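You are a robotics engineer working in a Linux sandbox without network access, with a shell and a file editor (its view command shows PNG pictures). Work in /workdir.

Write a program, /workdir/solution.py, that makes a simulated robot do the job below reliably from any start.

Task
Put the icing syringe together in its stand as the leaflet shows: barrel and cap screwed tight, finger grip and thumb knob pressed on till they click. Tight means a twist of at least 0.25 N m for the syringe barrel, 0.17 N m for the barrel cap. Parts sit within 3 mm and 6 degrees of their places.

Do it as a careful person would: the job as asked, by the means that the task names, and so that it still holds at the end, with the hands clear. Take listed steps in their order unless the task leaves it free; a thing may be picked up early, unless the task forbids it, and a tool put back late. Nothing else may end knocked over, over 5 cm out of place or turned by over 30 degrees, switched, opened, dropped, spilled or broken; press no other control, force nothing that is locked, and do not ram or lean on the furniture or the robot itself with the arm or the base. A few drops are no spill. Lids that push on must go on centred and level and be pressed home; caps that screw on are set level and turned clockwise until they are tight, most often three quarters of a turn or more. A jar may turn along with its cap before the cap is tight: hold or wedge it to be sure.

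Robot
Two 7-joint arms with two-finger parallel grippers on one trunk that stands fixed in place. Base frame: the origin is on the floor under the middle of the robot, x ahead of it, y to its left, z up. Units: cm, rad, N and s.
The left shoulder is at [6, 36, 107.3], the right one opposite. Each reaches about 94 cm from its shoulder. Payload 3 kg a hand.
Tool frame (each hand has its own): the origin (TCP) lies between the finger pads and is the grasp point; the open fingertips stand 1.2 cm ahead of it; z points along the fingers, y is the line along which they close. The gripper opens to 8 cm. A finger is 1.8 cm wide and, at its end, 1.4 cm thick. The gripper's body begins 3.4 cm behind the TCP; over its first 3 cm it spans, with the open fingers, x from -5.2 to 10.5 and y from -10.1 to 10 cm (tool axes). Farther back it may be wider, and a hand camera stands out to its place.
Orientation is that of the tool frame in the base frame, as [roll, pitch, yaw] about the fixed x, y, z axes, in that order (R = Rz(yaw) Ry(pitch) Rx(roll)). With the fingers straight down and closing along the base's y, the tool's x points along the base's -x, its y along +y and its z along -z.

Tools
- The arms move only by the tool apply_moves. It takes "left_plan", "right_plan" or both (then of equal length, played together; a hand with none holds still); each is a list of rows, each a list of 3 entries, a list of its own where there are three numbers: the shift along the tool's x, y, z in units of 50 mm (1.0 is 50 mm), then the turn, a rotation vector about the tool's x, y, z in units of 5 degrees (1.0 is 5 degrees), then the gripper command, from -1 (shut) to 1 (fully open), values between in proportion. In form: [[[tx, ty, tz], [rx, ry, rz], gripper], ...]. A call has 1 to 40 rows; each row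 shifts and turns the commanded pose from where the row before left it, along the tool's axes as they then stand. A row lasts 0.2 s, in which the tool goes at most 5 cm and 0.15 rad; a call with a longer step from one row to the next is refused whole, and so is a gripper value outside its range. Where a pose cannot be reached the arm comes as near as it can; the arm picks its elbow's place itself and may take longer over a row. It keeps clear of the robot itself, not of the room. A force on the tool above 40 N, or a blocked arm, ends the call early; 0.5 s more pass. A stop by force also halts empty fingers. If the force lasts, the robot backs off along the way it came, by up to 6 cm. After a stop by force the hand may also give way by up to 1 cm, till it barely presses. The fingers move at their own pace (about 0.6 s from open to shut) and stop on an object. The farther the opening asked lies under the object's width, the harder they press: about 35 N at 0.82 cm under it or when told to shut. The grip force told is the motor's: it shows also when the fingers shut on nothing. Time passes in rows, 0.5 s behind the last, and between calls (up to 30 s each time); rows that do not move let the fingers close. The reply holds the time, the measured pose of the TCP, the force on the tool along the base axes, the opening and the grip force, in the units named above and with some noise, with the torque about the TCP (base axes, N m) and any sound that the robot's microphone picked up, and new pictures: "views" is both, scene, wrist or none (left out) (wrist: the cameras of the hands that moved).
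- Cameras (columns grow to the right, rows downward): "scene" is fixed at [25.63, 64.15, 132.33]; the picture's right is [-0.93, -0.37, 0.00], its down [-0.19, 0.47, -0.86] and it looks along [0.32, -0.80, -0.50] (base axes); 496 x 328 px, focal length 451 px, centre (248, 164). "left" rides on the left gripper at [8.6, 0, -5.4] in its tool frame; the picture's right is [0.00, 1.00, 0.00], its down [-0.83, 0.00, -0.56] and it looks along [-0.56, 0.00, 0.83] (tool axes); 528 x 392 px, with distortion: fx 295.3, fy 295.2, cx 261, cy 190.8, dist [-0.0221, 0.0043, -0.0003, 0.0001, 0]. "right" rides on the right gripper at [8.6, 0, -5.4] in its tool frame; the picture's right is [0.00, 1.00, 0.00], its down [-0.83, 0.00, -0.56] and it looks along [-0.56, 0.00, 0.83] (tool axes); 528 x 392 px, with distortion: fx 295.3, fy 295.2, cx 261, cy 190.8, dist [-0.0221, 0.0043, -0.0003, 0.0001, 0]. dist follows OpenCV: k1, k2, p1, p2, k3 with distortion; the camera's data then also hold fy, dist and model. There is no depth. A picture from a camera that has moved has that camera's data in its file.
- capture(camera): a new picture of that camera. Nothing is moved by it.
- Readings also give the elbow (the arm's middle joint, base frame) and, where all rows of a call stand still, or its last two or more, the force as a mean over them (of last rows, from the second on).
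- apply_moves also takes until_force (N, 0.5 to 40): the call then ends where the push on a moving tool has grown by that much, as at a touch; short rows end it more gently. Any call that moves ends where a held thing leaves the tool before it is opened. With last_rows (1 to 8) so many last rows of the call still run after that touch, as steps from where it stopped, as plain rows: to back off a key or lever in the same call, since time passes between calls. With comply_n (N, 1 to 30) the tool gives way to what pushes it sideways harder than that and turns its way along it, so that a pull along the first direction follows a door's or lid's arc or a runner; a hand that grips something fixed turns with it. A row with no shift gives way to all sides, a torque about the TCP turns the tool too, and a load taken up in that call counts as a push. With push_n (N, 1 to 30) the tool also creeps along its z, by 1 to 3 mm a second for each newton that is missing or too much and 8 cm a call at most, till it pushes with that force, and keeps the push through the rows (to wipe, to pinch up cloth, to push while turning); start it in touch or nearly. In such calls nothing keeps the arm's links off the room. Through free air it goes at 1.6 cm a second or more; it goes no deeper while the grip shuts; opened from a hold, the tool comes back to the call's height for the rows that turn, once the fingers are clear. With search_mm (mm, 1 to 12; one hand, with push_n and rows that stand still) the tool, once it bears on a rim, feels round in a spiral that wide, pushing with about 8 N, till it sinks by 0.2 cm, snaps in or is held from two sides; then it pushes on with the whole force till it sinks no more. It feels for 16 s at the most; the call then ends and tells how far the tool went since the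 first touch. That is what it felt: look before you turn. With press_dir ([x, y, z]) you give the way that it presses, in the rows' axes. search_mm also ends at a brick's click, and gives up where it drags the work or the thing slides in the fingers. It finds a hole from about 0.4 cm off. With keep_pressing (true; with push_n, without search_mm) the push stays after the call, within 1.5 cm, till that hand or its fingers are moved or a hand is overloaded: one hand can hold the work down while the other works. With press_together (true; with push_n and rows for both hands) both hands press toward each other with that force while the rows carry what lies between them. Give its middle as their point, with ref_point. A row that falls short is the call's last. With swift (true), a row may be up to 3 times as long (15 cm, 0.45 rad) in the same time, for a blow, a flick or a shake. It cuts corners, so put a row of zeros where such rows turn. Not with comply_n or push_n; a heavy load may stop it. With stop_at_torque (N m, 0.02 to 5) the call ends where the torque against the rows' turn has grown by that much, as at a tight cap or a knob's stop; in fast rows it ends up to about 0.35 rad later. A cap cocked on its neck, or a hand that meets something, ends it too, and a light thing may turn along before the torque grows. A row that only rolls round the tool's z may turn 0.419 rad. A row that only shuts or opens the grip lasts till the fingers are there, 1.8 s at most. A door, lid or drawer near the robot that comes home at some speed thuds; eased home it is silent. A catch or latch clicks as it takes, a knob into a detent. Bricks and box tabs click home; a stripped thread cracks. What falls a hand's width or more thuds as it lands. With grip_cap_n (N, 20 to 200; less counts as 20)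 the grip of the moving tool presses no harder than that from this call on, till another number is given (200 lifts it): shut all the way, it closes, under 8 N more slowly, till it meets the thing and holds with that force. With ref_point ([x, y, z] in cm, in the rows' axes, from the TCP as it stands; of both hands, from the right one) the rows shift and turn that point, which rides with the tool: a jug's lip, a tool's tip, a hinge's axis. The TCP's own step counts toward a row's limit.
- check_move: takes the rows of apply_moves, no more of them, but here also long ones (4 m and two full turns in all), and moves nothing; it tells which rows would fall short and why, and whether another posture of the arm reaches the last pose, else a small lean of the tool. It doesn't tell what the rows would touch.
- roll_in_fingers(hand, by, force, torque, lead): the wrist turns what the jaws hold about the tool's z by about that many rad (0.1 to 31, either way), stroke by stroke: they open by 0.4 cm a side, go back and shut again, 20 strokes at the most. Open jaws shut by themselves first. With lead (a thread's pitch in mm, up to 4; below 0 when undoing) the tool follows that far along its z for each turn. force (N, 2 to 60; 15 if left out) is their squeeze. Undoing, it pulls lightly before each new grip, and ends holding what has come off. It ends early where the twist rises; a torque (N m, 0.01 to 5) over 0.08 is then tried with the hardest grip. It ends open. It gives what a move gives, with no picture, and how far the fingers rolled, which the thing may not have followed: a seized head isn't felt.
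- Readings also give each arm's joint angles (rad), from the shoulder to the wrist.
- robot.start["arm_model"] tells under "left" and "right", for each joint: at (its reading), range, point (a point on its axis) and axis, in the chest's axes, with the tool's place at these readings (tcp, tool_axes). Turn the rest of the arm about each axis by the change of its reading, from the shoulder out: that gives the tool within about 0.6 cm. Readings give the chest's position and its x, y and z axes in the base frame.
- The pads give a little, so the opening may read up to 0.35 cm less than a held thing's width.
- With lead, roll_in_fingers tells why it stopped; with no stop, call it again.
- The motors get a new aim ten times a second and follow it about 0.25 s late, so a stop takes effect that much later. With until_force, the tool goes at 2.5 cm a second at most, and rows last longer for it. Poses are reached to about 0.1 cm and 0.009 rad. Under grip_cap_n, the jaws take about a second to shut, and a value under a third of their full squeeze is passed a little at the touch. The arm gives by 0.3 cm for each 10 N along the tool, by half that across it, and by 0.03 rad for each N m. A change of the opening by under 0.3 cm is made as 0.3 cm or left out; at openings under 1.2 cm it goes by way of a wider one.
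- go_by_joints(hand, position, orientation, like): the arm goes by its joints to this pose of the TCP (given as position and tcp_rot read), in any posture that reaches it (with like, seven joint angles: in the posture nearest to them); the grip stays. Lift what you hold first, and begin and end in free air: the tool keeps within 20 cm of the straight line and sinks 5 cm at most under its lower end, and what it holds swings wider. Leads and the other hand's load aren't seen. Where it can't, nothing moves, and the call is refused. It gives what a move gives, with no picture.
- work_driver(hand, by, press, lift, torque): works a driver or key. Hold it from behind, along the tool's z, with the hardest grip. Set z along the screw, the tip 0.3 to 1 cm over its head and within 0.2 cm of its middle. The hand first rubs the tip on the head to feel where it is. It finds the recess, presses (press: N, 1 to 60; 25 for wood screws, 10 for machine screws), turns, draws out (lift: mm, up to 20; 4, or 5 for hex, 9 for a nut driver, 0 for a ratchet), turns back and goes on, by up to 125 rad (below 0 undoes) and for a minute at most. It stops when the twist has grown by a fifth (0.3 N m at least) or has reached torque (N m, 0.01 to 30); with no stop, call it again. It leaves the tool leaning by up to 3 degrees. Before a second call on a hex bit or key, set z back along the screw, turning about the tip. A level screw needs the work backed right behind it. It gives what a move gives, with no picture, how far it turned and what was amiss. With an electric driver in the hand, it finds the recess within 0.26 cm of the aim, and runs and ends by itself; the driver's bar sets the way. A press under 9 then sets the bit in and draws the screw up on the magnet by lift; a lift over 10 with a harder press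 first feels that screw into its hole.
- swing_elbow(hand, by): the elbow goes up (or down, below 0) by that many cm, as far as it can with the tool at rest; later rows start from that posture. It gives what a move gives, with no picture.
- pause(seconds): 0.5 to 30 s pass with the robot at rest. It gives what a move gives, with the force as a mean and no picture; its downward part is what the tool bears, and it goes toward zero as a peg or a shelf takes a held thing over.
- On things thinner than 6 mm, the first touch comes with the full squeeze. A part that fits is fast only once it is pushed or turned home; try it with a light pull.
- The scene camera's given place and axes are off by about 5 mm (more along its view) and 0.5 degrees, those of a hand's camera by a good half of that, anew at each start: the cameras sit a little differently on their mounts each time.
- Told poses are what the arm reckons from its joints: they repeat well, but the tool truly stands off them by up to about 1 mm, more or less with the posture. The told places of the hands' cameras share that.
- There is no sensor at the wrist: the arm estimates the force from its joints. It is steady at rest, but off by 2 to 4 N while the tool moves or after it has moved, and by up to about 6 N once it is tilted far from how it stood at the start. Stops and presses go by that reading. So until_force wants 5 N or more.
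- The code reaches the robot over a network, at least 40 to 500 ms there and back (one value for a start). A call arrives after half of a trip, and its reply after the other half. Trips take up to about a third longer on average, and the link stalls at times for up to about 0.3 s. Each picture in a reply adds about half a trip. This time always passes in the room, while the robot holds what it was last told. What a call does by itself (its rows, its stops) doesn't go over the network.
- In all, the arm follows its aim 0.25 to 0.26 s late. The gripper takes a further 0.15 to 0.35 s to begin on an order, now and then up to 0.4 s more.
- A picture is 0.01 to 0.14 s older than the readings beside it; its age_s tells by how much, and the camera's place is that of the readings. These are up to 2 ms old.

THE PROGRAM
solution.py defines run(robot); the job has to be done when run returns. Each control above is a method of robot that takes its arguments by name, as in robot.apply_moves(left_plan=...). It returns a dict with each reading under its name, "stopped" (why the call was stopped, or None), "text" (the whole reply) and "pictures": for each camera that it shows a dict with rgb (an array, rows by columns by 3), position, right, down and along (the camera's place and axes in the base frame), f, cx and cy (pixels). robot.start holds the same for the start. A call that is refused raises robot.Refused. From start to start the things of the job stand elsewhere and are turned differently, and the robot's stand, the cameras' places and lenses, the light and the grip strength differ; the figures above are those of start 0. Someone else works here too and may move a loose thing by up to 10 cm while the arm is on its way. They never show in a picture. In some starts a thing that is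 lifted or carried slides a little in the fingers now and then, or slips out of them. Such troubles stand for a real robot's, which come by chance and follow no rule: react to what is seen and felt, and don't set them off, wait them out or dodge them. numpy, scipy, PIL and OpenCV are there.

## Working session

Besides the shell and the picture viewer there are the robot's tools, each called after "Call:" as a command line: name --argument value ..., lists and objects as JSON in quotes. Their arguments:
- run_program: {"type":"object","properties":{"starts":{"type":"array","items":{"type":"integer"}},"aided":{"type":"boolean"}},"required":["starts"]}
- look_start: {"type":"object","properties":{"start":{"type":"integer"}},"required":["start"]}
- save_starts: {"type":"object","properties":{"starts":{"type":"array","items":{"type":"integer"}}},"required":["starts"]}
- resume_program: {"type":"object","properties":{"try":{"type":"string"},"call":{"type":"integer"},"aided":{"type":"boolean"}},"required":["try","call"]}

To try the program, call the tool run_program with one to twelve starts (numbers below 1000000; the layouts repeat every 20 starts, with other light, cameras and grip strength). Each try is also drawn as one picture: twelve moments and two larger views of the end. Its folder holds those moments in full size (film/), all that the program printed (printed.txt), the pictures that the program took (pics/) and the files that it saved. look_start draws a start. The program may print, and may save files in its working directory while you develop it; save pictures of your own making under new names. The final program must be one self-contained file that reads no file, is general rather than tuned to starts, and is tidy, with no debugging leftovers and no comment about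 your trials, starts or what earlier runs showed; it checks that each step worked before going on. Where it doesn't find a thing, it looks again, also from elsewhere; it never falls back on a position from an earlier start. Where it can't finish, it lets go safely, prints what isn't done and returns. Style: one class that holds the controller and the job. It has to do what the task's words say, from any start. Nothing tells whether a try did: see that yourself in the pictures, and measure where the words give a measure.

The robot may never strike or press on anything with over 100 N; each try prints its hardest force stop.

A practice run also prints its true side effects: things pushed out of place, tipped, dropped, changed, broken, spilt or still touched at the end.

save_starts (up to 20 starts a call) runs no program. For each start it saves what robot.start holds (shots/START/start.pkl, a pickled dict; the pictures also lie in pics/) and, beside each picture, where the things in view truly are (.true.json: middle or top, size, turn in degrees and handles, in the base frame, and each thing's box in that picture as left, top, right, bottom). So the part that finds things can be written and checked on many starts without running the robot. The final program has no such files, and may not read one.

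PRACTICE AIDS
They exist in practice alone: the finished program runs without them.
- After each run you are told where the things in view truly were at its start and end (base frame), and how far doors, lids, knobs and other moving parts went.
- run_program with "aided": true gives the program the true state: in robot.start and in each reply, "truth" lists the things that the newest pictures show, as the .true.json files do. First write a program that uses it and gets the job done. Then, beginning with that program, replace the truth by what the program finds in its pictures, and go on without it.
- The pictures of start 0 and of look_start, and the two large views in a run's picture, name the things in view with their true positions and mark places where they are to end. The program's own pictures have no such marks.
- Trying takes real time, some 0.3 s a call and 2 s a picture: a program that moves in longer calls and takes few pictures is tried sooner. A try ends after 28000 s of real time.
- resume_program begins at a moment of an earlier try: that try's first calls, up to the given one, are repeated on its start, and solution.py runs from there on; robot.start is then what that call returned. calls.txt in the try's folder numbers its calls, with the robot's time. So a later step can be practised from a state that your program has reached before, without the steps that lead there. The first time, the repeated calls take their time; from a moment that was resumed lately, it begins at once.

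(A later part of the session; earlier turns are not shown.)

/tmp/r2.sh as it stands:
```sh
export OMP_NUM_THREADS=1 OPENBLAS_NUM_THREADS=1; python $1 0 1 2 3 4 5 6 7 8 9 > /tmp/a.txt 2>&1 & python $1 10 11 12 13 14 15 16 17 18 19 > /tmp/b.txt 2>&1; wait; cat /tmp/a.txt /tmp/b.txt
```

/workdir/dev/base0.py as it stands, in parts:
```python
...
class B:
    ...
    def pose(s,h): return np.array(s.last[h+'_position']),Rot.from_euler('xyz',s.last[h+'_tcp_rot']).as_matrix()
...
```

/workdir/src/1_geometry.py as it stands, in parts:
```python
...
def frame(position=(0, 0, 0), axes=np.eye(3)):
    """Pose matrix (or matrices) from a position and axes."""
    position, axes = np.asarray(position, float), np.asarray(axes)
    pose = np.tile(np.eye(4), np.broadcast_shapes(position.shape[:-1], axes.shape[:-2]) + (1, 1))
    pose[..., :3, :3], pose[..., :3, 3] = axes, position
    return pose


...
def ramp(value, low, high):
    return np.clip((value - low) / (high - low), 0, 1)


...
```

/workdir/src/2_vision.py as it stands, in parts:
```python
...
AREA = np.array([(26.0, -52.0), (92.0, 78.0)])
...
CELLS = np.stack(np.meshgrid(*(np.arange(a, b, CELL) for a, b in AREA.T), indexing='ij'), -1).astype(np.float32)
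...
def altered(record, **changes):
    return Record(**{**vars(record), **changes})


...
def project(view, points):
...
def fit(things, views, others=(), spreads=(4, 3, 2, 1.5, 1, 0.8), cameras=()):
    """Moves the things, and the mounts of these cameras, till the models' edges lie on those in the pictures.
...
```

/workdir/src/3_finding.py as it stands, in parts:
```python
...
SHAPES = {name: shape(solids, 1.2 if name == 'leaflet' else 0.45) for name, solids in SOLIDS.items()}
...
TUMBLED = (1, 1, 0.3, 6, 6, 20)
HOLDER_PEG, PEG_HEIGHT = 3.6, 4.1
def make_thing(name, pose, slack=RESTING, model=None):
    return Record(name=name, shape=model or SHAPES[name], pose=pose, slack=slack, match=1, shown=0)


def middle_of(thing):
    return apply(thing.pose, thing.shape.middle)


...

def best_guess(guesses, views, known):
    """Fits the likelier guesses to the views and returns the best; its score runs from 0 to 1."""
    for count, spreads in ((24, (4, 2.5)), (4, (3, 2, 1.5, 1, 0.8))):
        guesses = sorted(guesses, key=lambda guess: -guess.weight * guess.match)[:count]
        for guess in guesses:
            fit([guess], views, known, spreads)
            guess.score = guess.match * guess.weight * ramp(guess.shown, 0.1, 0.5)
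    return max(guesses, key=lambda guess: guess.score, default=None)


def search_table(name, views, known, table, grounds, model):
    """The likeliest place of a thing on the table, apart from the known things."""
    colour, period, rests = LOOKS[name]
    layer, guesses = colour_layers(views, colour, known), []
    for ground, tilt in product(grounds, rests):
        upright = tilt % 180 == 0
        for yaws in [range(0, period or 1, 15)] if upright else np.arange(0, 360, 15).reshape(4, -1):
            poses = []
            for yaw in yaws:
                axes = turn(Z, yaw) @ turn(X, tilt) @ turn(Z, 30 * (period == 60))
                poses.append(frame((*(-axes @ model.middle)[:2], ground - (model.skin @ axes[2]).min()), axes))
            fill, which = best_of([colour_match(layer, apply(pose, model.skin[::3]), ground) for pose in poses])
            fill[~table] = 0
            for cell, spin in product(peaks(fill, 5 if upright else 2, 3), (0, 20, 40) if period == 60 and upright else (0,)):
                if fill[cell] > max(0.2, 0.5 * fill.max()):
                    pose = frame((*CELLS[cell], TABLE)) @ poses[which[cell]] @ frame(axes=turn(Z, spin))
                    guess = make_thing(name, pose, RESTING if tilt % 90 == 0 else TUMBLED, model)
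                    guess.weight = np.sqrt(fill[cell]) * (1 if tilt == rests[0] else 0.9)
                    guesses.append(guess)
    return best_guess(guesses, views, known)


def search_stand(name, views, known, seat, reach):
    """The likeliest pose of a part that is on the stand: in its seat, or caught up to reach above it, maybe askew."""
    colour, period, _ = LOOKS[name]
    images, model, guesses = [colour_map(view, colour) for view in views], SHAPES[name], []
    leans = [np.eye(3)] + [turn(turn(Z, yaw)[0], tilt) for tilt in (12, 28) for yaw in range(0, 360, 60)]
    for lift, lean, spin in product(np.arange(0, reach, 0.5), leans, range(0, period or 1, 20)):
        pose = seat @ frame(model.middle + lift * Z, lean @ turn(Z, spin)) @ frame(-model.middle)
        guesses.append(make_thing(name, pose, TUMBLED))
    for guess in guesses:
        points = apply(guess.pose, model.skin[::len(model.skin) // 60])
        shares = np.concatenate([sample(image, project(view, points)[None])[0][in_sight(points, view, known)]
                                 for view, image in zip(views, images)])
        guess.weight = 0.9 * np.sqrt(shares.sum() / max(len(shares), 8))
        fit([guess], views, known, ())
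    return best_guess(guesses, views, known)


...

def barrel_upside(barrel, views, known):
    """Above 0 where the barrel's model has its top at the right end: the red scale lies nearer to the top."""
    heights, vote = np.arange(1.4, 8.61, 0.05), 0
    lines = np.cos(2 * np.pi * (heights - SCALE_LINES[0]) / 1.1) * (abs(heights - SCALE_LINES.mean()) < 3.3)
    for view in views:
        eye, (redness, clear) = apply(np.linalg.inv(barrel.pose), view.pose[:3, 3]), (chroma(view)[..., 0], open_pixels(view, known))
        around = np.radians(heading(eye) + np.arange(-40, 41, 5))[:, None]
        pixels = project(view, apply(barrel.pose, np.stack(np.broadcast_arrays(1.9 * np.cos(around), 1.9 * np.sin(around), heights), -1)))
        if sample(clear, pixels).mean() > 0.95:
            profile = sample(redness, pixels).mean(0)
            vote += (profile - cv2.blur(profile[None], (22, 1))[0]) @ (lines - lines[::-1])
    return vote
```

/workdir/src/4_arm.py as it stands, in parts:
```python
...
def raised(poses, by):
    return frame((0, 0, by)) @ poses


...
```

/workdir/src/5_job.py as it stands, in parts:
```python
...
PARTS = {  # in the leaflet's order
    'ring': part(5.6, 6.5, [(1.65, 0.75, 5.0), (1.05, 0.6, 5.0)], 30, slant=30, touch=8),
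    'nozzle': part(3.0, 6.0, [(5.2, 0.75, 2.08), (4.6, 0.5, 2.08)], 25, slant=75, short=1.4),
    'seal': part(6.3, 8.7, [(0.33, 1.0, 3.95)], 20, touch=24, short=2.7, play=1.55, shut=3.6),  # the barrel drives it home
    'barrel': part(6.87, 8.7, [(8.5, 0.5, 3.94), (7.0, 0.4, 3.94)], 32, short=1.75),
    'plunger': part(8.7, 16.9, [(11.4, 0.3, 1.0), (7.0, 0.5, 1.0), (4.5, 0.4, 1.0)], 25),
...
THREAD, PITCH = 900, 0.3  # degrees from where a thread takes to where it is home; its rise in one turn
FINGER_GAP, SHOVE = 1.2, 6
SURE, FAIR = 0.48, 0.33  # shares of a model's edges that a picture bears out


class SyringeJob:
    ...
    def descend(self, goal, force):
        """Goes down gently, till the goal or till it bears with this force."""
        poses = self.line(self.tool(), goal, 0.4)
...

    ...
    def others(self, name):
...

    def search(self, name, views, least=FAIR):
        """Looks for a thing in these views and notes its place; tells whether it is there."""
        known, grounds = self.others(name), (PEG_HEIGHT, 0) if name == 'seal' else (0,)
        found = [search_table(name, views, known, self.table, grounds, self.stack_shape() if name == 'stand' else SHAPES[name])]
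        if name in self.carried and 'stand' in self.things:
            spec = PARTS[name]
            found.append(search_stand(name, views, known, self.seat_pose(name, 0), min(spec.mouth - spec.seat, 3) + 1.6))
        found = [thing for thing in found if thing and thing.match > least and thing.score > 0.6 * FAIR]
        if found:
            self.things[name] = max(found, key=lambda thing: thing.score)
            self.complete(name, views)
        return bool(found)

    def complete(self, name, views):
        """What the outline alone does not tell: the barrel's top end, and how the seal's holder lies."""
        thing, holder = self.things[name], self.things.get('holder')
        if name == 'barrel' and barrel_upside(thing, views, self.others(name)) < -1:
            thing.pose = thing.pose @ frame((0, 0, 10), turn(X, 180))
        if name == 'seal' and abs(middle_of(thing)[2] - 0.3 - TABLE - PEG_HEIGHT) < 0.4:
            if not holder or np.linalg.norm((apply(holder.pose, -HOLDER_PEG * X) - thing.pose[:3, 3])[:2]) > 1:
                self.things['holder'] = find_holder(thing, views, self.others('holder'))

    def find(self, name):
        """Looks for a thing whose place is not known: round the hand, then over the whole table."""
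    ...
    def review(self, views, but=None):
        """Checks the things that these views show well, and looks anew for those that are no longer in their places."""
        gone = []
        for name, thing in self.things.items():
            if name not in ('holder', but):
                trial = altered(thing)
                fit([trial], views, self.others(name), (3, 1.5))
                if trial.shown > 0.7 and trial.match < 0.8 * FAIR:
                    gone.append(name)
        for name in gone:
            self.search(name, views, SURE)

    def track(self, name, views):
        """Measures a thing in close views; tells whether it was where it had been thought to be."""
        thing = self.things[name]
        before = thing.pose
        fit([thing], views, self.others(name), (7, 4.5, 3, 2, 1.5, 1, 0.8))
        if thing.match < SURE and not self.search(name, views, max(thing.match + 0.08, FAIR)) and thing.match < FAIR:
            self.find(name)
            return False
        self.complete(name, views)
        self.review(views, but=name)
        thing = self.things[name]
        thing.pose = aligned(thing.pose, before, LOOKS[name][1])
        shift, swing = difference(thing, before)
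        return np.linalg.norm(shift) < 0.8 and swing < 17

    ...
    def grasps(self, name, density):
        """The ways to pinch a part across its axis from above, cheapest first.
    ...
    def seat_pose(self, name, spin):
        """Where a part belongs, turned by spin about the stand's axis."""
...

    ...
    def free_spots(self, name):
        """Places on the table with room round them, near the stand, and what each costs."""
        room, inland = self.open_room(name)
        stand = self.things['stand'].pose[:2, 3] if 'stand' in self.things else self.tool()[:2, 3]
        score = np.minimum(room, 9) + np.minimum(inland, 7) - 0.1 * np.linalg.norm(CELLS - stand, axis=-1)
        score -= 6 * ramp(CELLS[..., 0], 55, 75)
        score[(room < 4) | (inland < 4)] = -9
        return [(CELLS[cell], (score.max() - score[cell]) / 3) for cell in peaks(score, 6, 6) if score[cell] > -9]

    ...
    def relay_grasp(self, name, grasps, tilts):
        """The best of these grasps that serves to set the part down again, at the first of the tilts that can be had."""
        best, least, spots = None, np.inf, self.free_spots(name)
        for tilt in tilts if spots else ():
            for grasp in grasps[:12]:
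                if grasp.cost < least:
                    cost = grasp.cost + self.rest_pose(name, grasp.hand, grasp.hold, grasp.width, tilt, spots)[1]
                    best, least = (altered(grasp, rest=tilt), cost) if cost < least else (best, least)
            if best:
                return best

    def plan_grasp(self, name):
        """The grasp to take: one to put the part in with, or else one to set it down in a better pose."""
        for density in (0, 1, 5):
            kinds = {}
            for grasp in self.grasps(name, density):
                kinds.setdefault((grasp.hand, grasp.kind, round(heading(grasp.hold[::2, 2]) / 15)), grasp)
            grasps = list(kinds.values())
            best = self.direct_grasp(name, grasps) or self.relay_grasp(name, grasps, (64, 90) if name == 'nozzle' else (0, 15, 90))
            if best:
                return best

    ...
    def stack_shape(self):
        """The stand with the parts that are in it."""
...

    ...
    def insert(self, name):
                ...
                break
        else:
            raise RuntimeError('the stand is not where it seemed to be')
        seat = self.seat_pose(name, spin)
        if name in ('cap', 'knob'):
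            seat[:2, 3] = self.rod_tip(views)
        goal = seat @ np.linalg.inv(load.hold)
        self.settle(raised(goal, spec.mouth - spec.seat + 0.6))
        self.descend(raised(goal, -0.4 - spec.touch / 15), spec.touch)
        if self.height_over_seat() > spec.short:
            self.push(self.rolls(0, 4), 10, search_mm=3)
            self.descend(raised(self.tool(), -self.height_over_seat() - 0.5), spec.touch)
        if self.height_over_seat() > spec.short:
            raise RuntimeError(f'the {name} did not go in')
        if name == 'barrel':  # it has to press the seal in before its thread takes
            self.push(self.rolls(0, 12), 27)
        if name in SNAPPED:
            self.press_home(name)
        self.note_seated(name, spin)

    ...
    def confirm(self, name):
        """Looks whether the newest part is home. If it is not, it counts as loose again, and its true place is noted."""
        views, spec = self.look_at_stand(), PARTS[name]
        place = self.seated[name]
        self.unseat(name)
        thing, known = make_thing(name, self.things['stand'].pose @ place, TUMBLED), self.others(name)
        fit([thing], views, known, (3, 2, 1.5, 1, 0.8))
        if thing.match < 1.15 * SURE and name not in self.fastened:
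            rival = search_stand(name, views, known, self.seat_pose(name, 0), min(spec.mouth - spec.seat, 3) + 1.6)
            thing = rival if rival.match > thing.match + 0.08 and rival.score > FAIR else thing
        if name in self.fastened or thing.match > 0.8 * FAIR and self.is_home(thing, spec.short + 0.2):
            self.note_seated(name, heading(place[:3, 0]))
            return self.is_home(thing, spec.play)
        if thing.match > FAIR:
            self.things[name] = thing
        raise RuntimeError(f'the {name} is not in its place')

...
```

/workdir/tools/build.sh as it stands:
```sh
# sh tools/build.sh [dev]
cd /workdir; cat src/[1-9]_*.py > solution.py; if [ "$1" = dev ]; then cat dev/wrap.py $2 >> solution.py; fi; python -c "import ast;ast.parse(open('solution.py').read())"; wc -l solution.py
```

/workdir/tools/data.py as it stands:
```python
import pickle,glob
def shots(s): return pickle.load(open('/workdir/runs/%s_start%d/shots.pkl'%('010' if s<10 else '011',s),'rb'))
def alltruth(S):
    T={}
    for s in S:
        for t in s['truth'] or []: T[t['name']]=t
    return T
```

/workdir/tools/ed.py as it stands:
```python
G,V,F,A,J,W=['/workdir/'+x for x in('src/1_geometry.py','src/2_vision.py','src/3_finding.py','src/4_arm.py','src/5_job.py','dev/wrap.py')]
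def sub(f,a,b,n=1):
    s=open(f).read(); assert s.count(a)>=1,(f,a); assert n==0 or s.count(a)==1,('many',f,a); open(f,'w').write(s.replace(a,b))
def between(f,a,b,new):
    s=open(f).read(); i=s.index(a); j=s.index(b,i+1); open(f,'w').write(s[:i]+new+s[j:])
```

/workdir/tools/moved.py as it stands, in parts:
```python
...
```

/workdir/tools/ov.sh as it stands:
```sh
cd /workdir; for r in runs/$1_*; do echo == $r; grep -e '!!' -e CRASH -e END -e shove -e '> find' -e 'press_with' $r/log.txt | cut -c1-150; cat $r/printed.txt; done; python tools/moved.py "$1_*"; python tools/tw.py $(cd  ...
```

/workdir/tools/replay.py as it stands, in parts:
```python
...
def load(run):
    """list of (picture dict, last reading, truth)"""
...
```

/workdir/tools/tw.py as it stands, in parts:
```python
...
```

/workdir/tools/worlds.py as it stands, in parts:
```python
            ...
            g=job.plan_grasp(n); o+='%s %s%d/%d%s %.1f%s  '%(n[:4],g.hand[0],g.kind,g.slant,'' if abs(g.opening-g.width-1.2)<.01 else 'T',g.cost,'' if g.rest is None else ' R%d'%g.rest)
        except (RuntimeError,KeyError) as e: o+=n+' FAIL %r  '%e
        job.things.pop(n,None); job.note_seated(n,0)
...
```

```bash
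cd /workdir && cat > /tmp/e1.py <<'E'
exec(open('/workdir/tools/ed.py').read())
# barrel orientation
sub(F,'''def barrel_upside(barrel, views, known):''','''def slid_home(barrel, views, known):
    """The best fit of a lying barrel, whose threaded ends match the model at several places along its axis."""
    trials = [altered(barrel, pose=barrel.pose @ frame(shift * Z)) for shift in (0, -0.3, 0.3, -0.6, 0.6)]
    for trial in trials:
        fit([trial], views, known, (2, 1.5, 1, 0.8))
    return max(trials, key=lambda trial: trial.match)


def barrel_upside(barrel, views, known):''')
sub(J,'''        thing, holder = self.things[name], self.things.get('holder')
        if name == 'barrel' and barrel_upside''','''        thing, holder = self.things[name], self.things.get('holder')
        if name == 'barrel' and abs(thing.pose[2, 2]) < 0.5:
            thing = self.things[name] = slid_home(thing, views, self.others(name))
        if name == 'barrel' and barrel_upside''')
# near rivals only
sub(F,'''def best_guess(guesses, views, known):
    """Fits the likelier guesses to the views and returns the best; its score runs from 0 to 1."""''','''def best_guess(guesses, views, known, shown):
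    """Fits the likelier guesses to the views and returns the best. Its score runs from 0 to 1, and is less for a guess of
    which less than this share is shown."""''')
sub(F,"ramp(guess.shown, 0.1, 0.5)","ramp(guess.shown, shown - 0.4, shown)")
sub(F,'''                    guesses.append(guess)
    return best_guess(guesses, views, known)''','''                    guesses.append(guess)
    return best_guess(guesses, views, known, 0.75)''')
sub(F,'''        fit([guess], views, known, ())
    return best_guess(guesses, views, known)''','''        fit([guess], views, known, ())
    return best_guess(guesses, views, known, 0.5)''')
between(J,"    def search(self, name, views, least=FAIR):","    def complete(",'''    def search(self, name, views, least=FAIR, within=np.inf):
        """Looks for a thing in these views, within so far of its last place, and notes where it is; tells whether it is there."""
        known, grounds = self.others(name), (PEG_HEIGHT, 0) if name == 'seal' else (0,)
        last = middle_of(self.things[name])[:2] if name in self.things else AREA[0]
        cells = self.table & (np.linalg.norm(CELLS - last, axis=-1) < within)
        found = [search_table(name, views, known, cells, grounds, self.stack_shape() if name == 'stand' else SHAPES[name])]
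        if name in self.carried and 'stand' in self.things and np.linalg.norm(self.things['stand'].pose[:2, 3] - last) < within:
            found.append(self.search_seat(name, views))
        found = [thing for thing in found if thing and thing.match > least and thing.score > 0.6 * FAIR]
        if found:
            self.things[name] = max(found, key=lambda thing: thing.score)
            self.complete(name, views)
        return bool(found)

    def search_seat(self, name, views):
        spec = PARTS[name]
        return search_stand(name, views, self.others(name), self.seat_pose(name, 0), min(spec.mouth - spec.seat, 3) + 1.6)

''')
sub(J,"            self.search(name, views, SURE)","            self.search(name, views, SURE, MOVED)")
sub(J,'''        if thing.match < SURE and not self.search(name, views, max(thing.match + 0.08, FAIR)) and thing.match < FAIR:
            self.find(name)
            return False
''','''        if thing.match < FAIR:
            if not self.search(name, views, FAIR + 0.04, MOVED):
                self.find(name)
                return False
        elif thing.match < SURE:
            self.search(name, views, thing.match + 0.08, 4)
''')
sub(J,'''        thing, known = make_thing(name, self.things['stand'].pose @ place, TUMBLED), self.others(name)
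        fit([thing], views, known, (3, 2, 1.5, 1, 0.8))''','''        thing = make_thing(name, self.things['stand'].pose @ place, TUMBLED)
        fit([thing], views, self.others(name), (3, 2, 1.5, 1, 0.8))''')
sub(J,"            rival = search_stand(name, views, known, self.seat_pose(name, 0), min(spec.mouth - spec.seat, 3) + 1.6)","            rival = self.search_seat(name, views)")
sub(J,"FINGER_GAP, SHOVE = 1.2, 6\n","FINGER_GAP, SHOVE = 1.2, 6\nMOVED = 14  # a thing that is gone from its place is first looked for within this distance\n")
# no contact on the way down
sub(J,'''        self.descend(raised(goal, -0.4 - spec.touch / 15), spec.touch)
        if self.height''','''        self.descend(raised(goal, -0.4 - spec.touch / 15), spec.touch)
        if not self.now['stopped']:
            raise RuntimeError(f'the stand is not under the {name}')
        if self.height''')
# setting down
sub(J,"for grasp in grasps[:12]:","for grasp in grasps[:20]:")
sub(J,"(0, 15, 90))","(0, 8, 15, 90))")
sub(J,"np.minimum(inland, 7) - 0.1","np.minimum(inland, 10) - 0.1")
E
python /tmp/e1.py && sh tools/build.sh dev && rm /tmp/world*.pkl && time sh /tmp/r2.sh tools/worlds.py
```

```text
1616 solution.py
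0 3s ring l0/0 0.6  nozz r0/0 0.0  seal l0/0 3.3  barr r0/60 3.4 R0  plun r0/0 0.4  cap r0/0 0.0  grip r0/0 0.1  knob r0/0 0.0  
1 3s ring r0/0 0.4  nozz r0/0 0.7  seal l0/0 3.3  barr r0/60 0.3 R0  plun r0/0 0.0  cap r0/0 0.0  grip r0/0 0.5  knob r0/0 4.4  
2 3s ring r0/0 0.6  nozz l0/51T 3.6  seal l0/0 3.3  barr r0/90 3.0 R0  plun r0/0 0.6  cap l0/0 0.3  grip r0/0 1.3  knob r0/0 0.0  
3 3s ring r0/0 0.8  nozz r0/0 0.1  seal l0/0 3.3  barr l1/60 2.1 R0  plun l0/0 0.8  cap r0/0 0.2  grip r0/0 1.1  knob r0/0 3.0  
4 3s ring l0/0 0.4  nozz r0/0 0.0  seal l0/0 3.3  barr l0/75 5.4 R8  plun r0/0 0.0  cap r0/0 0.4  grip r0/0 0.1  knob r0/0 0.0  
5 3s ring r0/0 0.4  nozz r0/30 0.8  seal r0/0 3.1  barr r0/75 4.7 R8  plun r0/0 0.0  cap r0/15 1.5 R0  grip r0/0 0.2  knob r0/0 0.1  
6 3s ring r0/0 0.2  nozz r0/0 0.8  seal l0/0 3.3  barr r0/90 0.3 R0  plun l0/0 1.2  cap l0/0 0.4  grip r0/0 0.6  knob r0/0 1.3  
7 4s ring r0/0 0.9  nozz l0/76T 5.3 R64  seal l0/0 3.4  barr l0/75 0.9 R0  plun r0/0 0.0  cap l0/0 0.4  grip r0/0 1.4  knob r0/0 0.4  
8 3s ring r0/0 0.3  nozz l0/0 0.4  seal r0/0 3.1  barr l0/90 3.1 R0  plun l0/0 0.9  cap l0/0 0.6  grip r0/0 0.2  knob l0/0 1.2  
9 4s ring r0/0 0.3  nozz r0/49T 5.5  seal l0/0 1.6  barr l0/75 0.5 R0  plun l0/0 1.2  cap r0/0 1.4  grip r0/0 0.5  knob r0/0 0.0  
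10 3s ring l0/0 0.8  nozz r0/0 0.6  seal l0/0 3.3  barr r1/90 0.1 R0  plun r0/0 0.0  cap l0/0 0.3  grip l0/0 1.9  knob r0/0 0.3  
11 2s ring r0/0 0.4  nozz l0/0 0.6  seal l0/0 3.3  barr r0/90 0.9 R0  plun r0/0 0.0  cap r0/0 0.0  grip r0/0 0.5  knob r0/0 0.0  
12 2s ring r0/0 0.7  nozz r0/0 0.1  seal l0/0 3.3  barr r1/75 0.3 R0  plun r0/0 0.0  cap r0/0 0.0  grip r0/0 1.5  knob r0/0 0.6  
13 3s ring r0/0 0.5  nozz r0/0 0.6  seal r0/0 3.2  barr r0/60 1.1 R0  plun r0/0 0.3  cap l0/0 1.1  grip r0/0 0.9  knob r0/0 0.2  
14 5s ring l0/0T 4.1  nozz r0/0 1.0  seal l0/0 3.3  barr l1/75 0.9 R0  plun r0/0 0.0  cap r0/0 0.0  grip r0/0 0.6  knob r0/0 0.0  
Traceback (most recent call last):
  File "/workdir/tools/worlds.py", line 33, in <module>
    g=job.plan_grasp(n); o+='%s %s%d/%d%s %.1f%s  '%(n[:4],g.hand[0],g.kind,g.slant,'' if abs(g.opening-g.width-1.2)<.01 else 'T',g.cost,'' if g.rest is None else ' R%d'%g.rest)
                                                           ^^^^^^
AttributeError: 'NoneType' object has no attribute 'hand'
real	4m4.549s
user	6m27.906s
sys	0m1.090s
```

```bash
cd /workdir && sed -i 's/except (RuntimeError,KeyError) as e/except (RuntimeError,KeyError,AttributeError) as e/' tools/worlds.py && export OMP_NUM_THREADS=1 OPENBLAS_NUM_THREADS=1 && (python tools/worlds.py 15 16 17 > /tmp/a.txt & python tools/worlds.py 18 19; wait; cat /tmp/a.txt)
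```

```text
18 4s ring l0/0 0.9  nozz r0/0 0.1  seal r0/0 3.1  barr r1/75 1.4 R15  plun r0/0 0.1  cap r0/0 0.1  grip r0/0 0.2  knob r0/0 0.0  
19 3s ring l0/0 1.7  nozz r0/0 0.0  seal r0/0 3.3  barr r1/90 0.8 R0  plun l0/0 0.3  cap r0/0 0.0  grip r0/0 0.9  knob r0/0 0.3  
15 5s ring r0/0 3.3  nozz r0/0 0.5  seal r0/0 3.1  barrel FAIL AttributeError("'NoneType' object has no attribute 'hand'")  plun l0/0 1.1  cap l0/0 1.0  grip l0/0 3.6  knob r0/0 0.4  
16 3s ring l0/15 0.7  nozz r0/0 0.2  seal l0/0 3.3  barr l1/90 0.6 R0  plun r0/0 0.3  cap l0/0 0.4  grip l0/0 0.6  knob r0/0 0.0  
17 3s ring l0/15 1.7  nozz r0/0 0.9  seal l0/0 3.3  barr r0/60 1.3 R0  plun r0/0 0.0  cap r0/0 0.0  grip r0/0 0.2  knob l0/0 0.4  
```

Call:
run_program --starts '[25,30,52,36,38,39]' --aided true

```text
start 25: the program ran to its end; ended at 677 s after 463 calls; force stops 0; side effects: none; picture: runs/026_start25/film.png
truly, at the start (base frame, cm): syringe stand middle [64.0, -8.0, 77.2], turned -90.0 degrees; nozzle ring middle [50.8, 2.2, 75.1], turned -178.0 degrees; star nozzle middle [57.8, 2.5, 75.7], turned 31.0 degrees; silicone seal middle [65.5, 11.2, 78.4], turned -102.0 degrees; syringe plunger middle [67.8, -25.0, 80.7], turned -106.0 degrees; syringe barrel middle [59.3, -33.0, 76.0], turned 45.0 degrees; barrel cap middle [70.7, -17.9, 75.4], turned -92.0 degrees; finger grip middle [54.0, 12.1, 75.3], turned 10.0 degrees; thumb knob middle [50.9, -29.5, 74.9], turned -63.0 degrees; nozzle holder middle [64.8, 7.7, 76.2], turned -102.0 degrees; roller cage middle [59.5, 33.4, 74.9], turned -72.0 degrees; syringe leaflet middle [81.9, -8.0, 88.3], turned -90.0 degrees; turntable leaflet middle [81.8, 47.5, 88.3], turned -90.0 degrees
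truly, at the end (base frame, cm): syringe stand middle [64.1, -7.8, 77.2], turned -95.0 degrees; nozzle ring middle [64.1, -7.8, 80.7], turned -155.0 degrees; star nozzle middle [64.0, -7.8, 79.8], turned 57.0 degrees; silicone seal middle [64.1, -7.8, 80.6], turned -127.0 degrees; syringe plunger middle [64.1, -7.9, 89.4], turned -108.0 degrees; syringe barrel middle [64.1, -7.8, 85.9], turned 83.0 degrees; barrel cap middle [64.1, -7.8, 91.1], turned -157.0 degrees; finger grip middle [64.1, -7.8, 92.7], turned 91.0 degrees; bronze bush middle [52.0, 42.5, 74.9], turned -90.0 degrees; roller cage middle [59.5, 33.4, 74.9], turned -72.0 degrees; centre knob middle [50.5, 65.5, 74.7], turned -90.0 degrees; turntable foot middle [61.5, 55.0, 77.1], turned -90.0 degrees

start 30: the program ran to its end; ended at 157 s after 84 calls; force stops 0; side effects: none; picture: runs/026_start30/film.png
truly, at the start (base frame, cm): syringe stand middle [59.7, 2.3, 77.2], turned -88.0 degrees; nozzle ring middle [48.1, -5.3, 75.1], turned -53.0 degrees; star nozzle middle [65.9, -10.1, 76.8], turned -86.0 degrees; silicone seal middle [58.8, 27.1, 78.4], turned -87.0 degrees; syringe plunger middle [56.4, -10.3, 80.7], turned 36.0 degrees; syringe barrel middle [59.8, -22.0, 76.0], turned -100.0 degrees; barrel cap middle [45.5, 5.1, 75.4], turned 165.0 degrees; finger grip middle [49.9, 27.8, 75.3], turned -112.0 degrees; thumb knob middle [48.6, 13.2, 74.9], turned 132.0 degrees; nozzle holder middle [59.0, 23.5, 76.2], turned -87.0 degrees; syringe leaflet middle [76.9, 2.0, 88.3], turned -90.0 degrees; roller cage middle [54.5, 43.4, 74.9], turned -72.0 degrees; turntable leaflet middle [76.8, 57.5, 88.3], turned -90.0 degrees
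truly, at the end (base frame, cm): syringe stand middle [59.7, 2.3, 77.2], turned -88.0 degrees; nozzle ring middle [59.7, 2.3, 80.7], turned -88.0 degrees; star nozzle middle [65.9, -10.1, 76.8], turned -86.0 degrees; silicone seal middle [58.8, 27.1, 78.4], turned -87.0 degrees; syringe plunger middle [56.4, -10.3, 80.7], turned 36.0 degrees; syringe barrel middle [59.8, -22.0, 76.0], turned -100.0 degrees; barrel cap middle [45.5, 5.1, 75.4], turned 165.0 degrees; finger grip middle [49.9, 27.8, 75.3], turned -112.0 degrees; thumb knob middle [48.6, 13.2, 74.9], turned 132.0 degrees; bronze bush middle [47.0, 52.5, 74.9], turned -90.0 degrees; roller cage middle [54.5, 43.4, 74.9], turned -72.0 degrees; turntable foot middle [56.5, 65.0, 77.1], turned -90.0 degrees; nozzle holder middle [59.0, 23.5, 76.2], turned -87.0 degrees
Not done: nozzle, seal, barrel, plunger, cap, grip, knob; there is no way to get at the nozzle.

start 52: the program ran to its end; ended at 559 s after 405 calls; force stops 0; side effects: none; picture: runs/026_start52/film.png
truly, at the start (base frame, cm): syringe stand middle [55.6, 8.4, 77.2], turned -79.0 degrees; nozzle ring middle [43.7, 13.3, 75.1], turned -156.0 degrees; star nozzle middle [51.1, -4.7, 76.8], turned 145.0 degrees; silicone seal middle [57.3, 28.0, 78.4], turned -100.0 degrees; syringe plunger middle [56.1, -13.9, 80.7], turned -165.0 degrees; syringe barrel middle [42.6, -11.6, 76.0], turned -103.0 degrees; barrel cap middle [44.5, 4.3, 75.4], turned 88.0 degrees; finger grip middle [41.9, 28.7, 75.3], turned -5.0 degrees; thumb knob middle [38.1, 22.1, 74.9], turned -54.0 degrees; nozzle holder middle [56.7, 24.4, 76.2], turned -100.0 degrees; roller cage middle [49.5, 48.4, 74.9], turned -72.0 degrees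; syringe leaflet middle [71.6, 3.3, 88.3], turned -91.0 degrees; turntable leaflet middle [71.8, 62.5, 88.3], turned -90.0 degrees
truly, at the end (base frame, cm): syringe stand middle [55.6, 8.4, 77.2], turned -80.0 degrees; nozzle ring middle [55.6, 8.4, 80.7], turned -140.0 degrees; star nozzle middle [55.6, 8.5, 79.8], turned 141.0 degrees; silicone seal middle [55.6, 8.5, 80.6], turned -104.0 degrees; syringe plunger middle [55.6, 8.4, 89.4], turned -167.0 degrees; syringe barrel middle [55.6, 8.4, 85.9], turned -93.0 degrees; barrel cap middle [55.6, 8.4, 91.1], turned -98.0 degrees; finger grip middle [55.6, 8.4, 92.7], turned 101.0 degrees; thumb knob middle [55.6, 8.4, 96.1], turned -53.0 degrees; roller cage middle [49.5, 48.4, 74.9], turned -72.0 degrees; nozzle holder middle [56.7, 24.5, 76.2], turned -100.0 degrees; turntable foot middle [51.5, 70.0, 77.1], turned -90.0 degrees

start 36: the program ran to its end; ended at 643 s after 423 calls; force stops 0; side effects: none; picture: runs/026_start36/film.png
truly, at the start (base frame, cm): syringe stand middle [55.1, 12.5, 77.2], turned 163.0 degrees; nozzle ring middle [45.5, 32.8, 75.1], turned 84.0 degrees; star nozzle middle [42.4, 12.6, 76.8], turned 167.0 degrees; silicone seal middle [59.1, 34.8, 78.4], turned -100.0 degrees; syringe plunger middle [45.7, -13.6, 80.7], turned 150.0 degrees; syringe barrel middle [44.9, -6.5, 76.0], turned 47.0 degrees; barrel cap middle [42.7, 3.9, 75.4], turned 86.0 degrees; finger grip middle [55.5, -2.7, 75.3], turned -134.0 degrees; thumb knob middle [58.5, -10.2, 74.9], turned 121.0 degrees; syringe leaflet middle [71.5, 15.9, 88.3], turned -90.0 degrees; nozzle holder middle [58.4, 31.2, 76.2], turned -100.0 degrees; roller cage middle [49.5, 53.4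, 74.9], turned -72.0 degrees
truly, at the end (base frame, cm): syringe stand middle [55.0, 12.7, 77.2], turned 154.0 degrees; nozzle ring middle [55.0, 12.7, 80.7], turned 92.0 degrees; star nozzle middle [55.0, 12.6, 79.8], turned 160.0 degrees; silicone seal middle [55.1, 12.6, 80.6], turned -123.0 degrees; syringe plunger middle [55.0, 12.7, 89.4], turned 144.0 degrees; syringe barrel middle [55.0, 12.7, 85.9], turned 107.0 degrees; barrel cap middle [55.0, 12.7, 91.1], turned -97.0 degrees; finger grip middle [55.0, 12.7, 92.7], turned -86.0 degrees; thumb knob middle [55.0, 12.7, 96.1], turned 118.0 degrees; roller cage middle [49.5, 53.4, 74.9], turned -72.0 degrees; nozzle holder middle [58.4, 31.2, 76.2], turned -100.0 degrees

start 38: the program ran to its end; ended at 204 s after 133 calls; force stops 0; side effects: none; picture: runs/026_start38/film.png
truly, at the start (base frame, cm): syringe stand middle [58.9, -7.9, 77.2], turned 79.0 degrees; nozzle ring middle [49.7, 18.5, 75.1], turned 173.0 degrees; star nozzle middle [59.4, -19.3, 76.8], turned 140.0 degrees; silicone seal middle [60.7, 11.7, 78.4], turned -81.0 degrees; syringe plunger middle [52.5, 11.1, 80.7], turned -50.0 degrees; syringe barrel middle [61.1, -26.3, 76.0], turned 4.0 degrees; barrel cap middle [46.3, -12.9, 75.4], turned -162.0 degrees; finger grip middle [45.3, 4.5, 75.3], turned -81.0 degrees; thumb knob middle [50.7, -22.1, 74.9], turned 107.0 degrees; nozzle holder middle [61.2, 8.2, 76.2], turned -81.0 degrees; syringe leaflet middle [75.8, -8.3, 88.3], turned -90.0 degrees; roller cage middle [54.5, 33.4, 74.9], turned -72.0 degrees; bronze bush middle [47.0, 42.5, 74.9], turned -90.0 degrees
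truly, at the end (base frame, cm): syringe stand middle [58.9, -7.9, 77.2], turned 79.0 degrees; nozzle ring middle [58.9, -7.9, 80.6], turned 139.0 degrees; star nozzle middle [58.9, -7.8, 79.8], turned 145.0 degrees; silicone seal middle [60.2, -0.5, 75.9], turned 119.0 degrees; syringe plunger middle [52.5, 11.1, 80.7], turned -50.0 degrees; syringe barrel middle [61.1, -26.3, 76.0], turned 4.0 degrees; barrel cap middle [46.3, -12.9, 75.4], turned -162.0 degrees; finger grip middle [45.3, 4.5, 75.3], turned -81.0 degrees; thumb knob middle [50.7, -22.1, 74.9], turned 107.0 degrees; bronze bush middle [47.0, 42.5, 74.9], turned -90.0 degrees; roller cage middle [54.5, 33.4, 74.9], turned -72.0 degrees; turntable foot middle [56.5, 55.0, 77.1], turned -90.0 degrees; centre knob middle [45.5, 65.5, 74.7], turned -90.0 degrees
Not done: seal, barrel, plunger, cap, grip, knob; there is no way to get at the seal.

start 39: the program ran to its end; ended at 685 s after 459 calls; force stops 0; side effects: none; picture: runs/026_start39/film.png
truly, at the start (base frame, cm): syringe stand middle [50.1, -13.9, 77.2], turned 2.0 degrees; nozzle ring middle [41.2, -1.9, 75.1], turned 113.0 degrees; star nozzle middle [54.1, -0.7, 76.8], turned 119.0 degrees; silicone seal middle [56.9, 15.0, 78.4], turned -101.0 degrees; syringe plunger middle [39.9, -8.7, 80.7], turned -173.0 degrees; syringe barrel middle [52.4, -24.9, 76.0], turned -18.0 degrees; barrel cap middle [58.7, -32.2, 75.4], turned -94.0 degrees; finger grip middle [46.2, 12.6, 75.3], turned 137.0 degrees; thumb knob middle [49.9, -33.9, 74.9], turned 128.0 degrees; nozzle holder middle [56.2, 11.5, 76.2], turned -101.0 degrees; syringe leaflet middle [71.4, -7.5, 88.3], turned -90.0 degrees
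truly, at the end (base frame, cm): syringe stand middle [49.9, -13.7, 77.2], turned -13.0 degrees; nozzle ring middle [49.9, -13.7, 80.7], turned 46.0 degrees; star nozzle middle [49.9, -13.7, 79.8], turned -21.0 degrees; silicone seal middle [49.9, -13.7, 80.6], turned 100.0 degrees; syringe plunger middle [49.8, -13.7, 89.4], turned -178.0 degrees; syringe barrel middle [49.9, -13.7, 85.9], turned -112.0 degrees; barrel cap middle [49.9, -13.7, 91.1], turned 137.0 degrees; finger grip middle [49.9, -13.7, 92.7], turned 107.0 degrees; thumb knob middle [49.8, -13.7, 96.1], turned 134.0 degrees; bronze bush middle [42.0, 42.5, 74.9], turned -90.0 degrees; roller cage middle [49.5, 33.4, 74.9], turned -72.0 degrees; turntable foot middle [51.5, 55.0, 77.1], turned -90.0 degrees; turntable leaflet middle [71.9, 47.5, 88.3], turned -90.0 degrees
```

```bash
cd /workdir; sh tools/ov.sh 026; echo; cut -c1-190 runs/026_start30/log.txt | grep -v picture | head -70
```

```text
== runs/026_start25
  > find barrel t225 cpu36 #157 right
  !! send RuntimeError('the barrel slipped out of the fingers')
 > find barrel t257 cpu41 #177 right
END t677 cpu61 pics 82
== runs/026_start30
  !! plan_shove RuntimeError('there is no way to get at the nozzle')
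  !! plan_shove RuntimeError('there is no way to get at the nozzle')
  !! plan_shove RuntimeError('there is no way to get at the nozzle')
  !! plan_shove RuntimeError('there is no way to get at the nozzle')
  !! plan_shove RuntimeError('there is no way to get at the nozzle')
  !! plan_shove RuntimeError('there is no way to get at the nozzle')
  !! plan_shove RuntimeError('there is no way to get at the nozzle')
  !! plan_shove RuntimeError('there is no way to get at the nozzle')
!! attempt RuntimeError(RuntimeError('there is no way to get at the nozzle'))
END t157 cpu59 pics 20
Not done: nozzle, seal, barrel, plunger, cap, grip, knob; there is no way to get at the nozzle.
== runs/026_start36
END t643 cpu48 pics 68
== runs/026_start38
  !! send RuntimeError('the seal slipped out of the fingers')
 > find seal t160 cpu30 #116 right
  !! plan_shove RuntimeError('there is no way to get at the seal')
  !! plan_shove RuntimeError('there is no way to get at the seal')
  !! plan_shove RuntimeError('there is no way to get at the seal')
  !! plan_shove RuntimeError('there is no way to get at the seal')
  !! plan_shove RuntimeError('there is no way to get at the seal')
  !! plan_shove RuntimeError('there is no way to get at the seal')
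  !! plan_shove RuntimeError('there is no way to get at the seal')
!! attempt RuntimeError(RuntimeError('there is no way to get at the seal'))
END t204 cpu54 pics 31
Not done: seal, barrel, plunger, cap, grip, knob; there is no way to get at the seal.
== runs/026_start39
  !! send RuntimeError('the ring slipped out of the fingers')
 > find ring t91 cpu25 #60 left
> press_with_tips seal t212 cpu35 #149 left
END t685 cpu53 pics 77
== runs/026_start52
END t559 cpu45 pics 68
== 026_start25
screw_barrel: 0.07 198/-90  0.07 306/-90  0.03 54/-90  0.13 275/-90  0.06 253/-90  0.53 240/-93  0.44 240/-93  
screw_cap: 0.01 124/-93  0.01 231/-93  -0.02 338/-93  0.22 119/-93  0.26 120/-93  0.4 119/-94  0.35 119/-95  
== 026_start30
== 026_start36
screw_barrel: 0.05 31/163  0.01 141/163  0.03 251/163  0.06 62/163  0.02 40/163  0.22 24/163  0.55 16/162  0.2 16/162  0.4 16/160  
screw_cap: 0.04 160/160  0.0 259/160  0.04 355/160  0.4 155/157  0.49 155/154  0.42 155/154  
== 026_start38
== 026_start39
screw_barrel: 0.18 247/2  0.01 339/2  0.12 71/2  0.11 255/2  0.01 233/2  0.09 212/2  0.29 204/2  0.47 203/-3  0.29 203/-4  
screw_cap: 0.02 257/-4  0.01 350/-4  0.02 81/-4  0.17 249/-4  0.35 249/-8  0.37 250/-13  
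== 026_start52
screw_barrel: -0.01 53/-79  0.03 163/-79  -0.07 274/-79  0.14 91/-79  0.04 69/-79  0.34 51/-79  0.55 50/-79  
screw_cap: 0.02 336/-79  0.03 78/-79  0.03 181/-79  0.14 356/-79  0.34 356/-80  0.39 356/-80  

> survey t0 cpu1 #0 right
 search True stand at [59.67, 2.4, 77.19] tilt 0.0 yaw 94.0 m 0.44 sh 1.00 | true [59.7, 2.3, 77.2] t0 y-88 (1.3s)
 search True ring at [48.06, -5.35, 74.9] tilt 0.0 yaw 73.6 m 0.41 sh 1.00 | true [48.1, -5.3, 75.1] t0 y-53 (1.8s)
 search True cap at [45.44, 5.23, 75.41] tilt 0.0 yaw 7.6 m 0.40 sh 1.00 | true [45.5, 5.1, 75.4] t0 y165 (2.6s)
 search True knob at [48.55, 13.45, 74.94] tilt 180.0 yaw 14.2 m 0.44 sh 1.00 | true [48.6, 13.2, 74.9] t0 y132 (1.2s)
 search True ring at [48.05, -5.2, 75.04] tilt 0.0 yaw 67.2 m 0.70 sh 1.00 | true [48.1, -5.3, 75.1] t0 y-53 (2.0s)
 search True cap at [45.44, 5.18, 75.36] tilt 0.0 yaw 3.2 m 0.70 sh 1.00 | true [45.5, 5.1, 75.4] t0 y165 (2.9s)
 search True knob at [48.57, 13.37, 74.93] tilt 0.0 yaw -2.3 m 0.79 sh 1.00 | true [48.6, 13.2, 74.9] t0 y132 (1.4s)
 search True barrel at [59.88, -21.94, 75.96] tilt 90.0 yaw 169.5 m 0.73 sh 1.00 | true [59.8, -22.0, 76.0] t90 y-100 (1.9s)
 search True plunger at [56.36, -10.23, 80.76] tilt 0.0 yaw 2.7 m 0.75 sh 1.00 | true [56.4, -10.3, 80.7] t0 y36 (1.6s)
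 search True grip at [49.88, 27.9, 75.37] tilt 0.0 yaw 67.6 m 0.79 sh 1.00 | true [49.9, 27.8, 75.3] t0 y-112 (1.5s)
 search True nozzle at [66.87, -9.98, 76.18] tilt 111.3 yaw 61.3 m 0.38 sh 1.00 | true [65.9, -10.1, 76.8] t0 y-86 (2.5s)
 search True seal at [58.75, 27.22, 78.39] tilt 0.0 yaw -0.2 m 0.77 sh 1.00 | true [58.8, 27.1, 78.4] t0 y-87 (1.2s)
left [0.18, 0.04, 0.35] [0.08, -0.17, -0.1]
right [0.1, -0.02, -0.93] [-0.01, 0.19, -0.02]
> mount ring t61 cpu26 #48 left
 > pick ring t61 cpu26 #48 left
  plan left kind 0 slant 0 op 6.2 cost 0.6 rest None (0.2s)
  search False nozzle at [66.87, -9.98, 76.18] tilt 111.3 yaw 61.3 m 0.38 sh 1.00 | true [65.9, -10.1, 76.8] t0 y-86 (2.1s)
  track True ring at [48.09, -5.24, 75.06] tilt 0.0 yaw 67.3 m 0.62 sh 1.00 | true [48.1, -5.3, 75.1] t0 y-53 (2.2s)
  #56 t89 {'until_force': 7} [48.09, -5.19, 76.4] F [0.1, -0.1, 1.6] op 6.2 0.0  
  #57 t91 {'grip_cap_n': 30} [48.12, -5.22, 76.39] F [-1.2, 1.2, 1.4] op 4.94 32.9  
 > insert ring t92 cpu29 #58 left
  hold change [0.0, 0.0, 0.0] [0.0, 0.0, 0.0] m0 0.51 max 0.51 ring at [59.58, 2.31, 84.04] tilt 0.3 yaw 32.7 m 1.00 sh 0.00 | true [59.6, 2.3, 84.0] t0 y-87
  search False nozzle at [66.87, -9.98, 76.18] tilt 111.3 yaw 61.3 m 0.38 sh 1.00 | true [65.9, -10.1, 76.8] t0 y-86 (2.2s)
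  track True stand at [59.65, 2.37, 77.23] tilt 0.1 yaw 92.1 m 0.52 sh 0.74 | true [59.7, 2.3, 77.2] t0 y-88 (2.2s)
  #67 t105 {'until_force': 8} [59.71, 2.31, 81.99] F [0.9, -0.5, 0.8] op 4.94 32.5 stopped in row 7 (left hand): touch 
  height_over_seat 0.01 
  height_over_seat 0.01 
> confirm ring t108 cpu32 #69 left
 search False nozzle at [66.87, -9.98, 76.18] tilt 111.3 yaw 61.3 m 0.38 sh 1.00 | true [65.9, -10.1, 76.8] t0 y-86 (2.2s)
 track True stand at [59.65, 2.37, 77.85] tilt 0.1 yaw 92.4 m 0.59 sh 1.00 | true [59.7, 2.3, 77.2] t0 y-88 (2.3s)
 is_home True [0.03, -0.01, -0.02] ring at [59.68, 2.37, 80.63] tilt 0.2 yaw 32.4 m 0.60 sh 0.91 | true [59.7, 2.3, 80.7] t0 y-88
 is_home True [0.03, -0.01, -0.02] ring at [59.68, 2.37, 80.63] tilt 0.2 yaw 32.4 m 0.60 sh 0.91 | true [59.7, 2.3, 80.7] t0 y-88
mounted ring ([59.7, 2.3, 80.7], 0, [79.6, 81.7])
> mount nozzle t115 cpu34 #75 left
 > pick nozzle t115 cpu34 #75 left
  !! plan_shove RuntimeError('there is no way to get at the nozzle')
> draw_back t115 cpu37 #75 left
> mount nozzle t122 cpu37 #76 left
 > pick nozzle t122 cpu37 #76 left
  !! plan_shove RuntimeError('there is no way to get at the nozzle')
> draw_back t122 cpu40 #76 left
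> mount nozzle t128 cpu40 #77 left
 > pick nozzle t128 cpu40 #77 left
  !! plan_shove RuntimeError('there is no way to get at the nozzle')
> draw_back t128 cpu43 #77 left
> mount nozzle t133 cpu43 #78 left
 > pick nozzle t133 cpu43 #78 left
  !! plan_shove RuntimeError('there is no way to get at the nozzle')
> draw_back t133 cpu46 #78 left
> mount nozzle t137 cpu46 #79 left
 > pick nozzle t137 cpu46 #79 left
  !! plan_shove RuntimeError('there is no way to get at the nozzle')
> draw_back t137 cpu50 #79 left
> mount nozzle t141 cpu50 #80 left
 > pick nozzle t141 cpu50 #80 left
  !! plan_shove RuntimeError('there is no way to get at the nozzle')
> draw_back t141 cpu53 #80 left
> mount nozzle t145 cpu53 #81 left
 > pick nozzle t145 cpu53 #81 left
  !! plan_shove RuntimeError('there is no way to get at the nozzle')
> draw_back t145 cpu56 #81 left
> mount nozzle t149 cpu56 #82 left
 > pick nozzle t149 cpu56 #82 left
  !! plan_shove RuntimeError('there is no way to get at the nozzle')
!! attempt RuntimeError(RuntimeError('there is no way to get at the nozzle'))
END t157 cpu59 pics 20
```

```bash
cd /workdir && cut -c1-220 runs/026_start38/log.txt | sed -n '/mount seal/,$p' | head -70
```

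```text
> mount seal t142 cpu29 #102 right
 > pick seal t142 cpu29 #102 right
  plan right kind 0 slant 0 op 5.2 cost 3.1 rest None (0.2s)
  #105 picture 27
  #108 picture 28
  track True seal at [60.6, 11.68, 78.46] tilt 0.0 yaw 1.0 m 0.70 sh 1.00 | true [60.7, 11.7, 78.4] t0 y-81 (0.0s)
  #111 t153 {'until_force': 7} [60.61, 11.65, 79.46] F [-0.6, -0.2, -2.7] op 5.13 0.0  
  #112 t154 {'grip_cap_n': 20} [60.61, 11.65, 79.46] F [-0.7, -0.2, -2.7] op 3.8 5.4  
 > insert seal t155 cpu30 #113 right
  #115 t158 {} [59.03, -5.43, 86.36] F [-0.4, 0.3, -2.2] op 3.62 0.0 stopped in row 10 (right hand): the held thing left the tool; the commanded pose is now the measured one 
  !! send RuntimeError('the seal slipped out of the fingers')
> draw_back t158 cpu30 #115 right
> mount seal t160 cpu30 #116 right
 > find seal t160 cpu30 #116 right
  #119 picture 29
  #122 picture 30
  #125 picture 31
  search True seal at [60.15, -0.29, 74.51] tilt 0.0 yaw -0.1 m 0.44 sh 0.98 | true [60.2, -0.5, 75.9] t155 y119 (1.4s)
 is_home False [1.34, 7.58, -6.09] seal at [60.15, -0.29, 74.51] tilt 0.0 yaw -0.1 m 0.44 sh 0.98 | true [60.2, -0.5, 75.9] t155 y119
 > pick seal t170 cpu31 #125 right
  !! plan_shove RuntimeError('there is no way to get at the seal')
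> draw_back t170 cpu35 #125 right
> mount seal t178 cpu35 #126 right
 is_home False [1.34, 7.58, -6.09] seal at [60.15, -0.29, 74.51] tilt 0.0 yaw -0.1 m 0.44 sh 0.98 | true [60.2, -0.5, 75.9] t155 y119
 > pick seal t178 cpu35 #126 right
  !! plan_shove RuntimeError('there is no way to get at the seal')
> draw_back t178 cpu38 #126 right
> mount seal t182 cpu38 #127 right
 is_home False [1.34, 7.58, -6.09] seal at [60.15, -0.29, 74.51] tilt 0.0 yaw -0.1 m 0.44 sh 0.98 | true [60.2, -0.5, 75.9] t155 y119
 > pick seal t182 cpu38 #127 right
  !! plan_shove RuntimeError('there is no way to get at the seal')
> draw_back t182 cpu41 #127 right
> mount seal t185 cpu41 #128 right
 is_home False [1.34, 7.58, -6.09] seal at [60.15, -0.29, 74.51] tilt 0.0 yaw -0.1 m 0.44 sh 0.98 | true [60.2, -0.5, 75.9] t155 y119
 > pick seal t185 cpu41 #128 right
  !! plan_shove RuntimeError('there is no way to get at the seal')
> draw_back t185 cpu44 #128 right
> mount seal t190 cpu44 #129 right
 is_home False [1.34, 7.58, -6.09] seal at [60.15, -0.29, 74.51] tilt 0.0 yaw -0.1 m 0.44 sh 0.98 | true [60.2, -0.5, 75.9] t155 y119
 > pick seal t190 cpu44 #129 right
  !! plan_shove RuntimeError('there is no way to get at the seal')
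> draw_back t190 cpu47 #129 right
> mount seal t193 cpu47 #130 right
 is_home False [1.34, 7.58, -6.09] seal at [60.15, -0.29, 74.51] tilt 0.0 yaw -0.1 m 0.44 sh 0.98 | true [60.2, -0.5, 75.9] t155 y119
 > pick seal t193 cpu47 #130 right
  !! plan_shove RuntimeError('there is no way to get at the seal')
> draw_back t193 cpu50 #130 right
> mount seal t197 cpu50 #131 right
 is_home False [1.34, 7.58, -6.09] seal at [60.15, -0.29, 74.51] tilt 0.0 yaw -0.1 m 0.44 sh 0.98 | true [60.2, -0.5, 75.9] t155 y119
 > pick seal t197 cpu50 #131 right
  !! plan_shove RuntimeError('there is no way to get at the seal')
!! attempt RuntimeError(RuntimeError('there is no way to get at the seal'))
END t204 cpu54 pics 31
```

```bash
cd /workdir && cat tools/mont.py; python - <<'E'
exec(open('/workdir/tools/replay.py').read())
V=load('026_start38')
def crop(v,p,r=70,s=3):
    c=project(v,np.array([p],float))[0].round().astype(int); im=cv2.copyMakeBorder(v.rgb,r,r,r,r,0); c=c.clip(0,[527,391]); return cv2.resize(im[c[1]:c[1]+2*r,c[0]:c[0]+2*r],None,fx=s,fy=s,interpolation=cv2.INTER_CUBIC)
a=np.hstack([crop(V[i],(60.2,-.5,75.9)) for i in (29,30,31)])
V=load('026_start30')
b=np.hstack([crop(V[i],(65.9,-10.1,76.8),35,3) for i in (3,4,5,6,7,8)])
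cv2.imwrite('/tmp/v.png',np.vstack([a,b])[...,::-1])
E
```

```text
import sys,pickle,numpy as np,cv2
def mont(ims,cols,scale=1.0,path='/workdir/view/a.png',labels=None):
    ims=[cv2.resize(i,None,fx=scale,fy=scale,interpolation=cv2.INTER_CUBIC) if scale!=1 else i.copy() for i in ims]
    h=max(i.shape[0] for i in ims); w=max(i.shape[1] for i in ims); rows=-(-len(ims)//cols)
    W=np.zeros((rows*h,cols*w,3),np.uint8)
    for k,i in enumerate(ims):
        i=np.ascontiguousarray(i)
        if labels: cv2.putText(i,str(labels[k]),(3,13),0,0.45,(0,0,0),3); cv2.putText(i,str(labels[k]),(3,13),0,0.45,(255,255,0),1)
        W[k//cols*h:k//cols*h+i.shape[0],k%cols*w:k%cols*w+i.shape[1]]=i
    cv2.imwrite(path,W[...,::-1])
```

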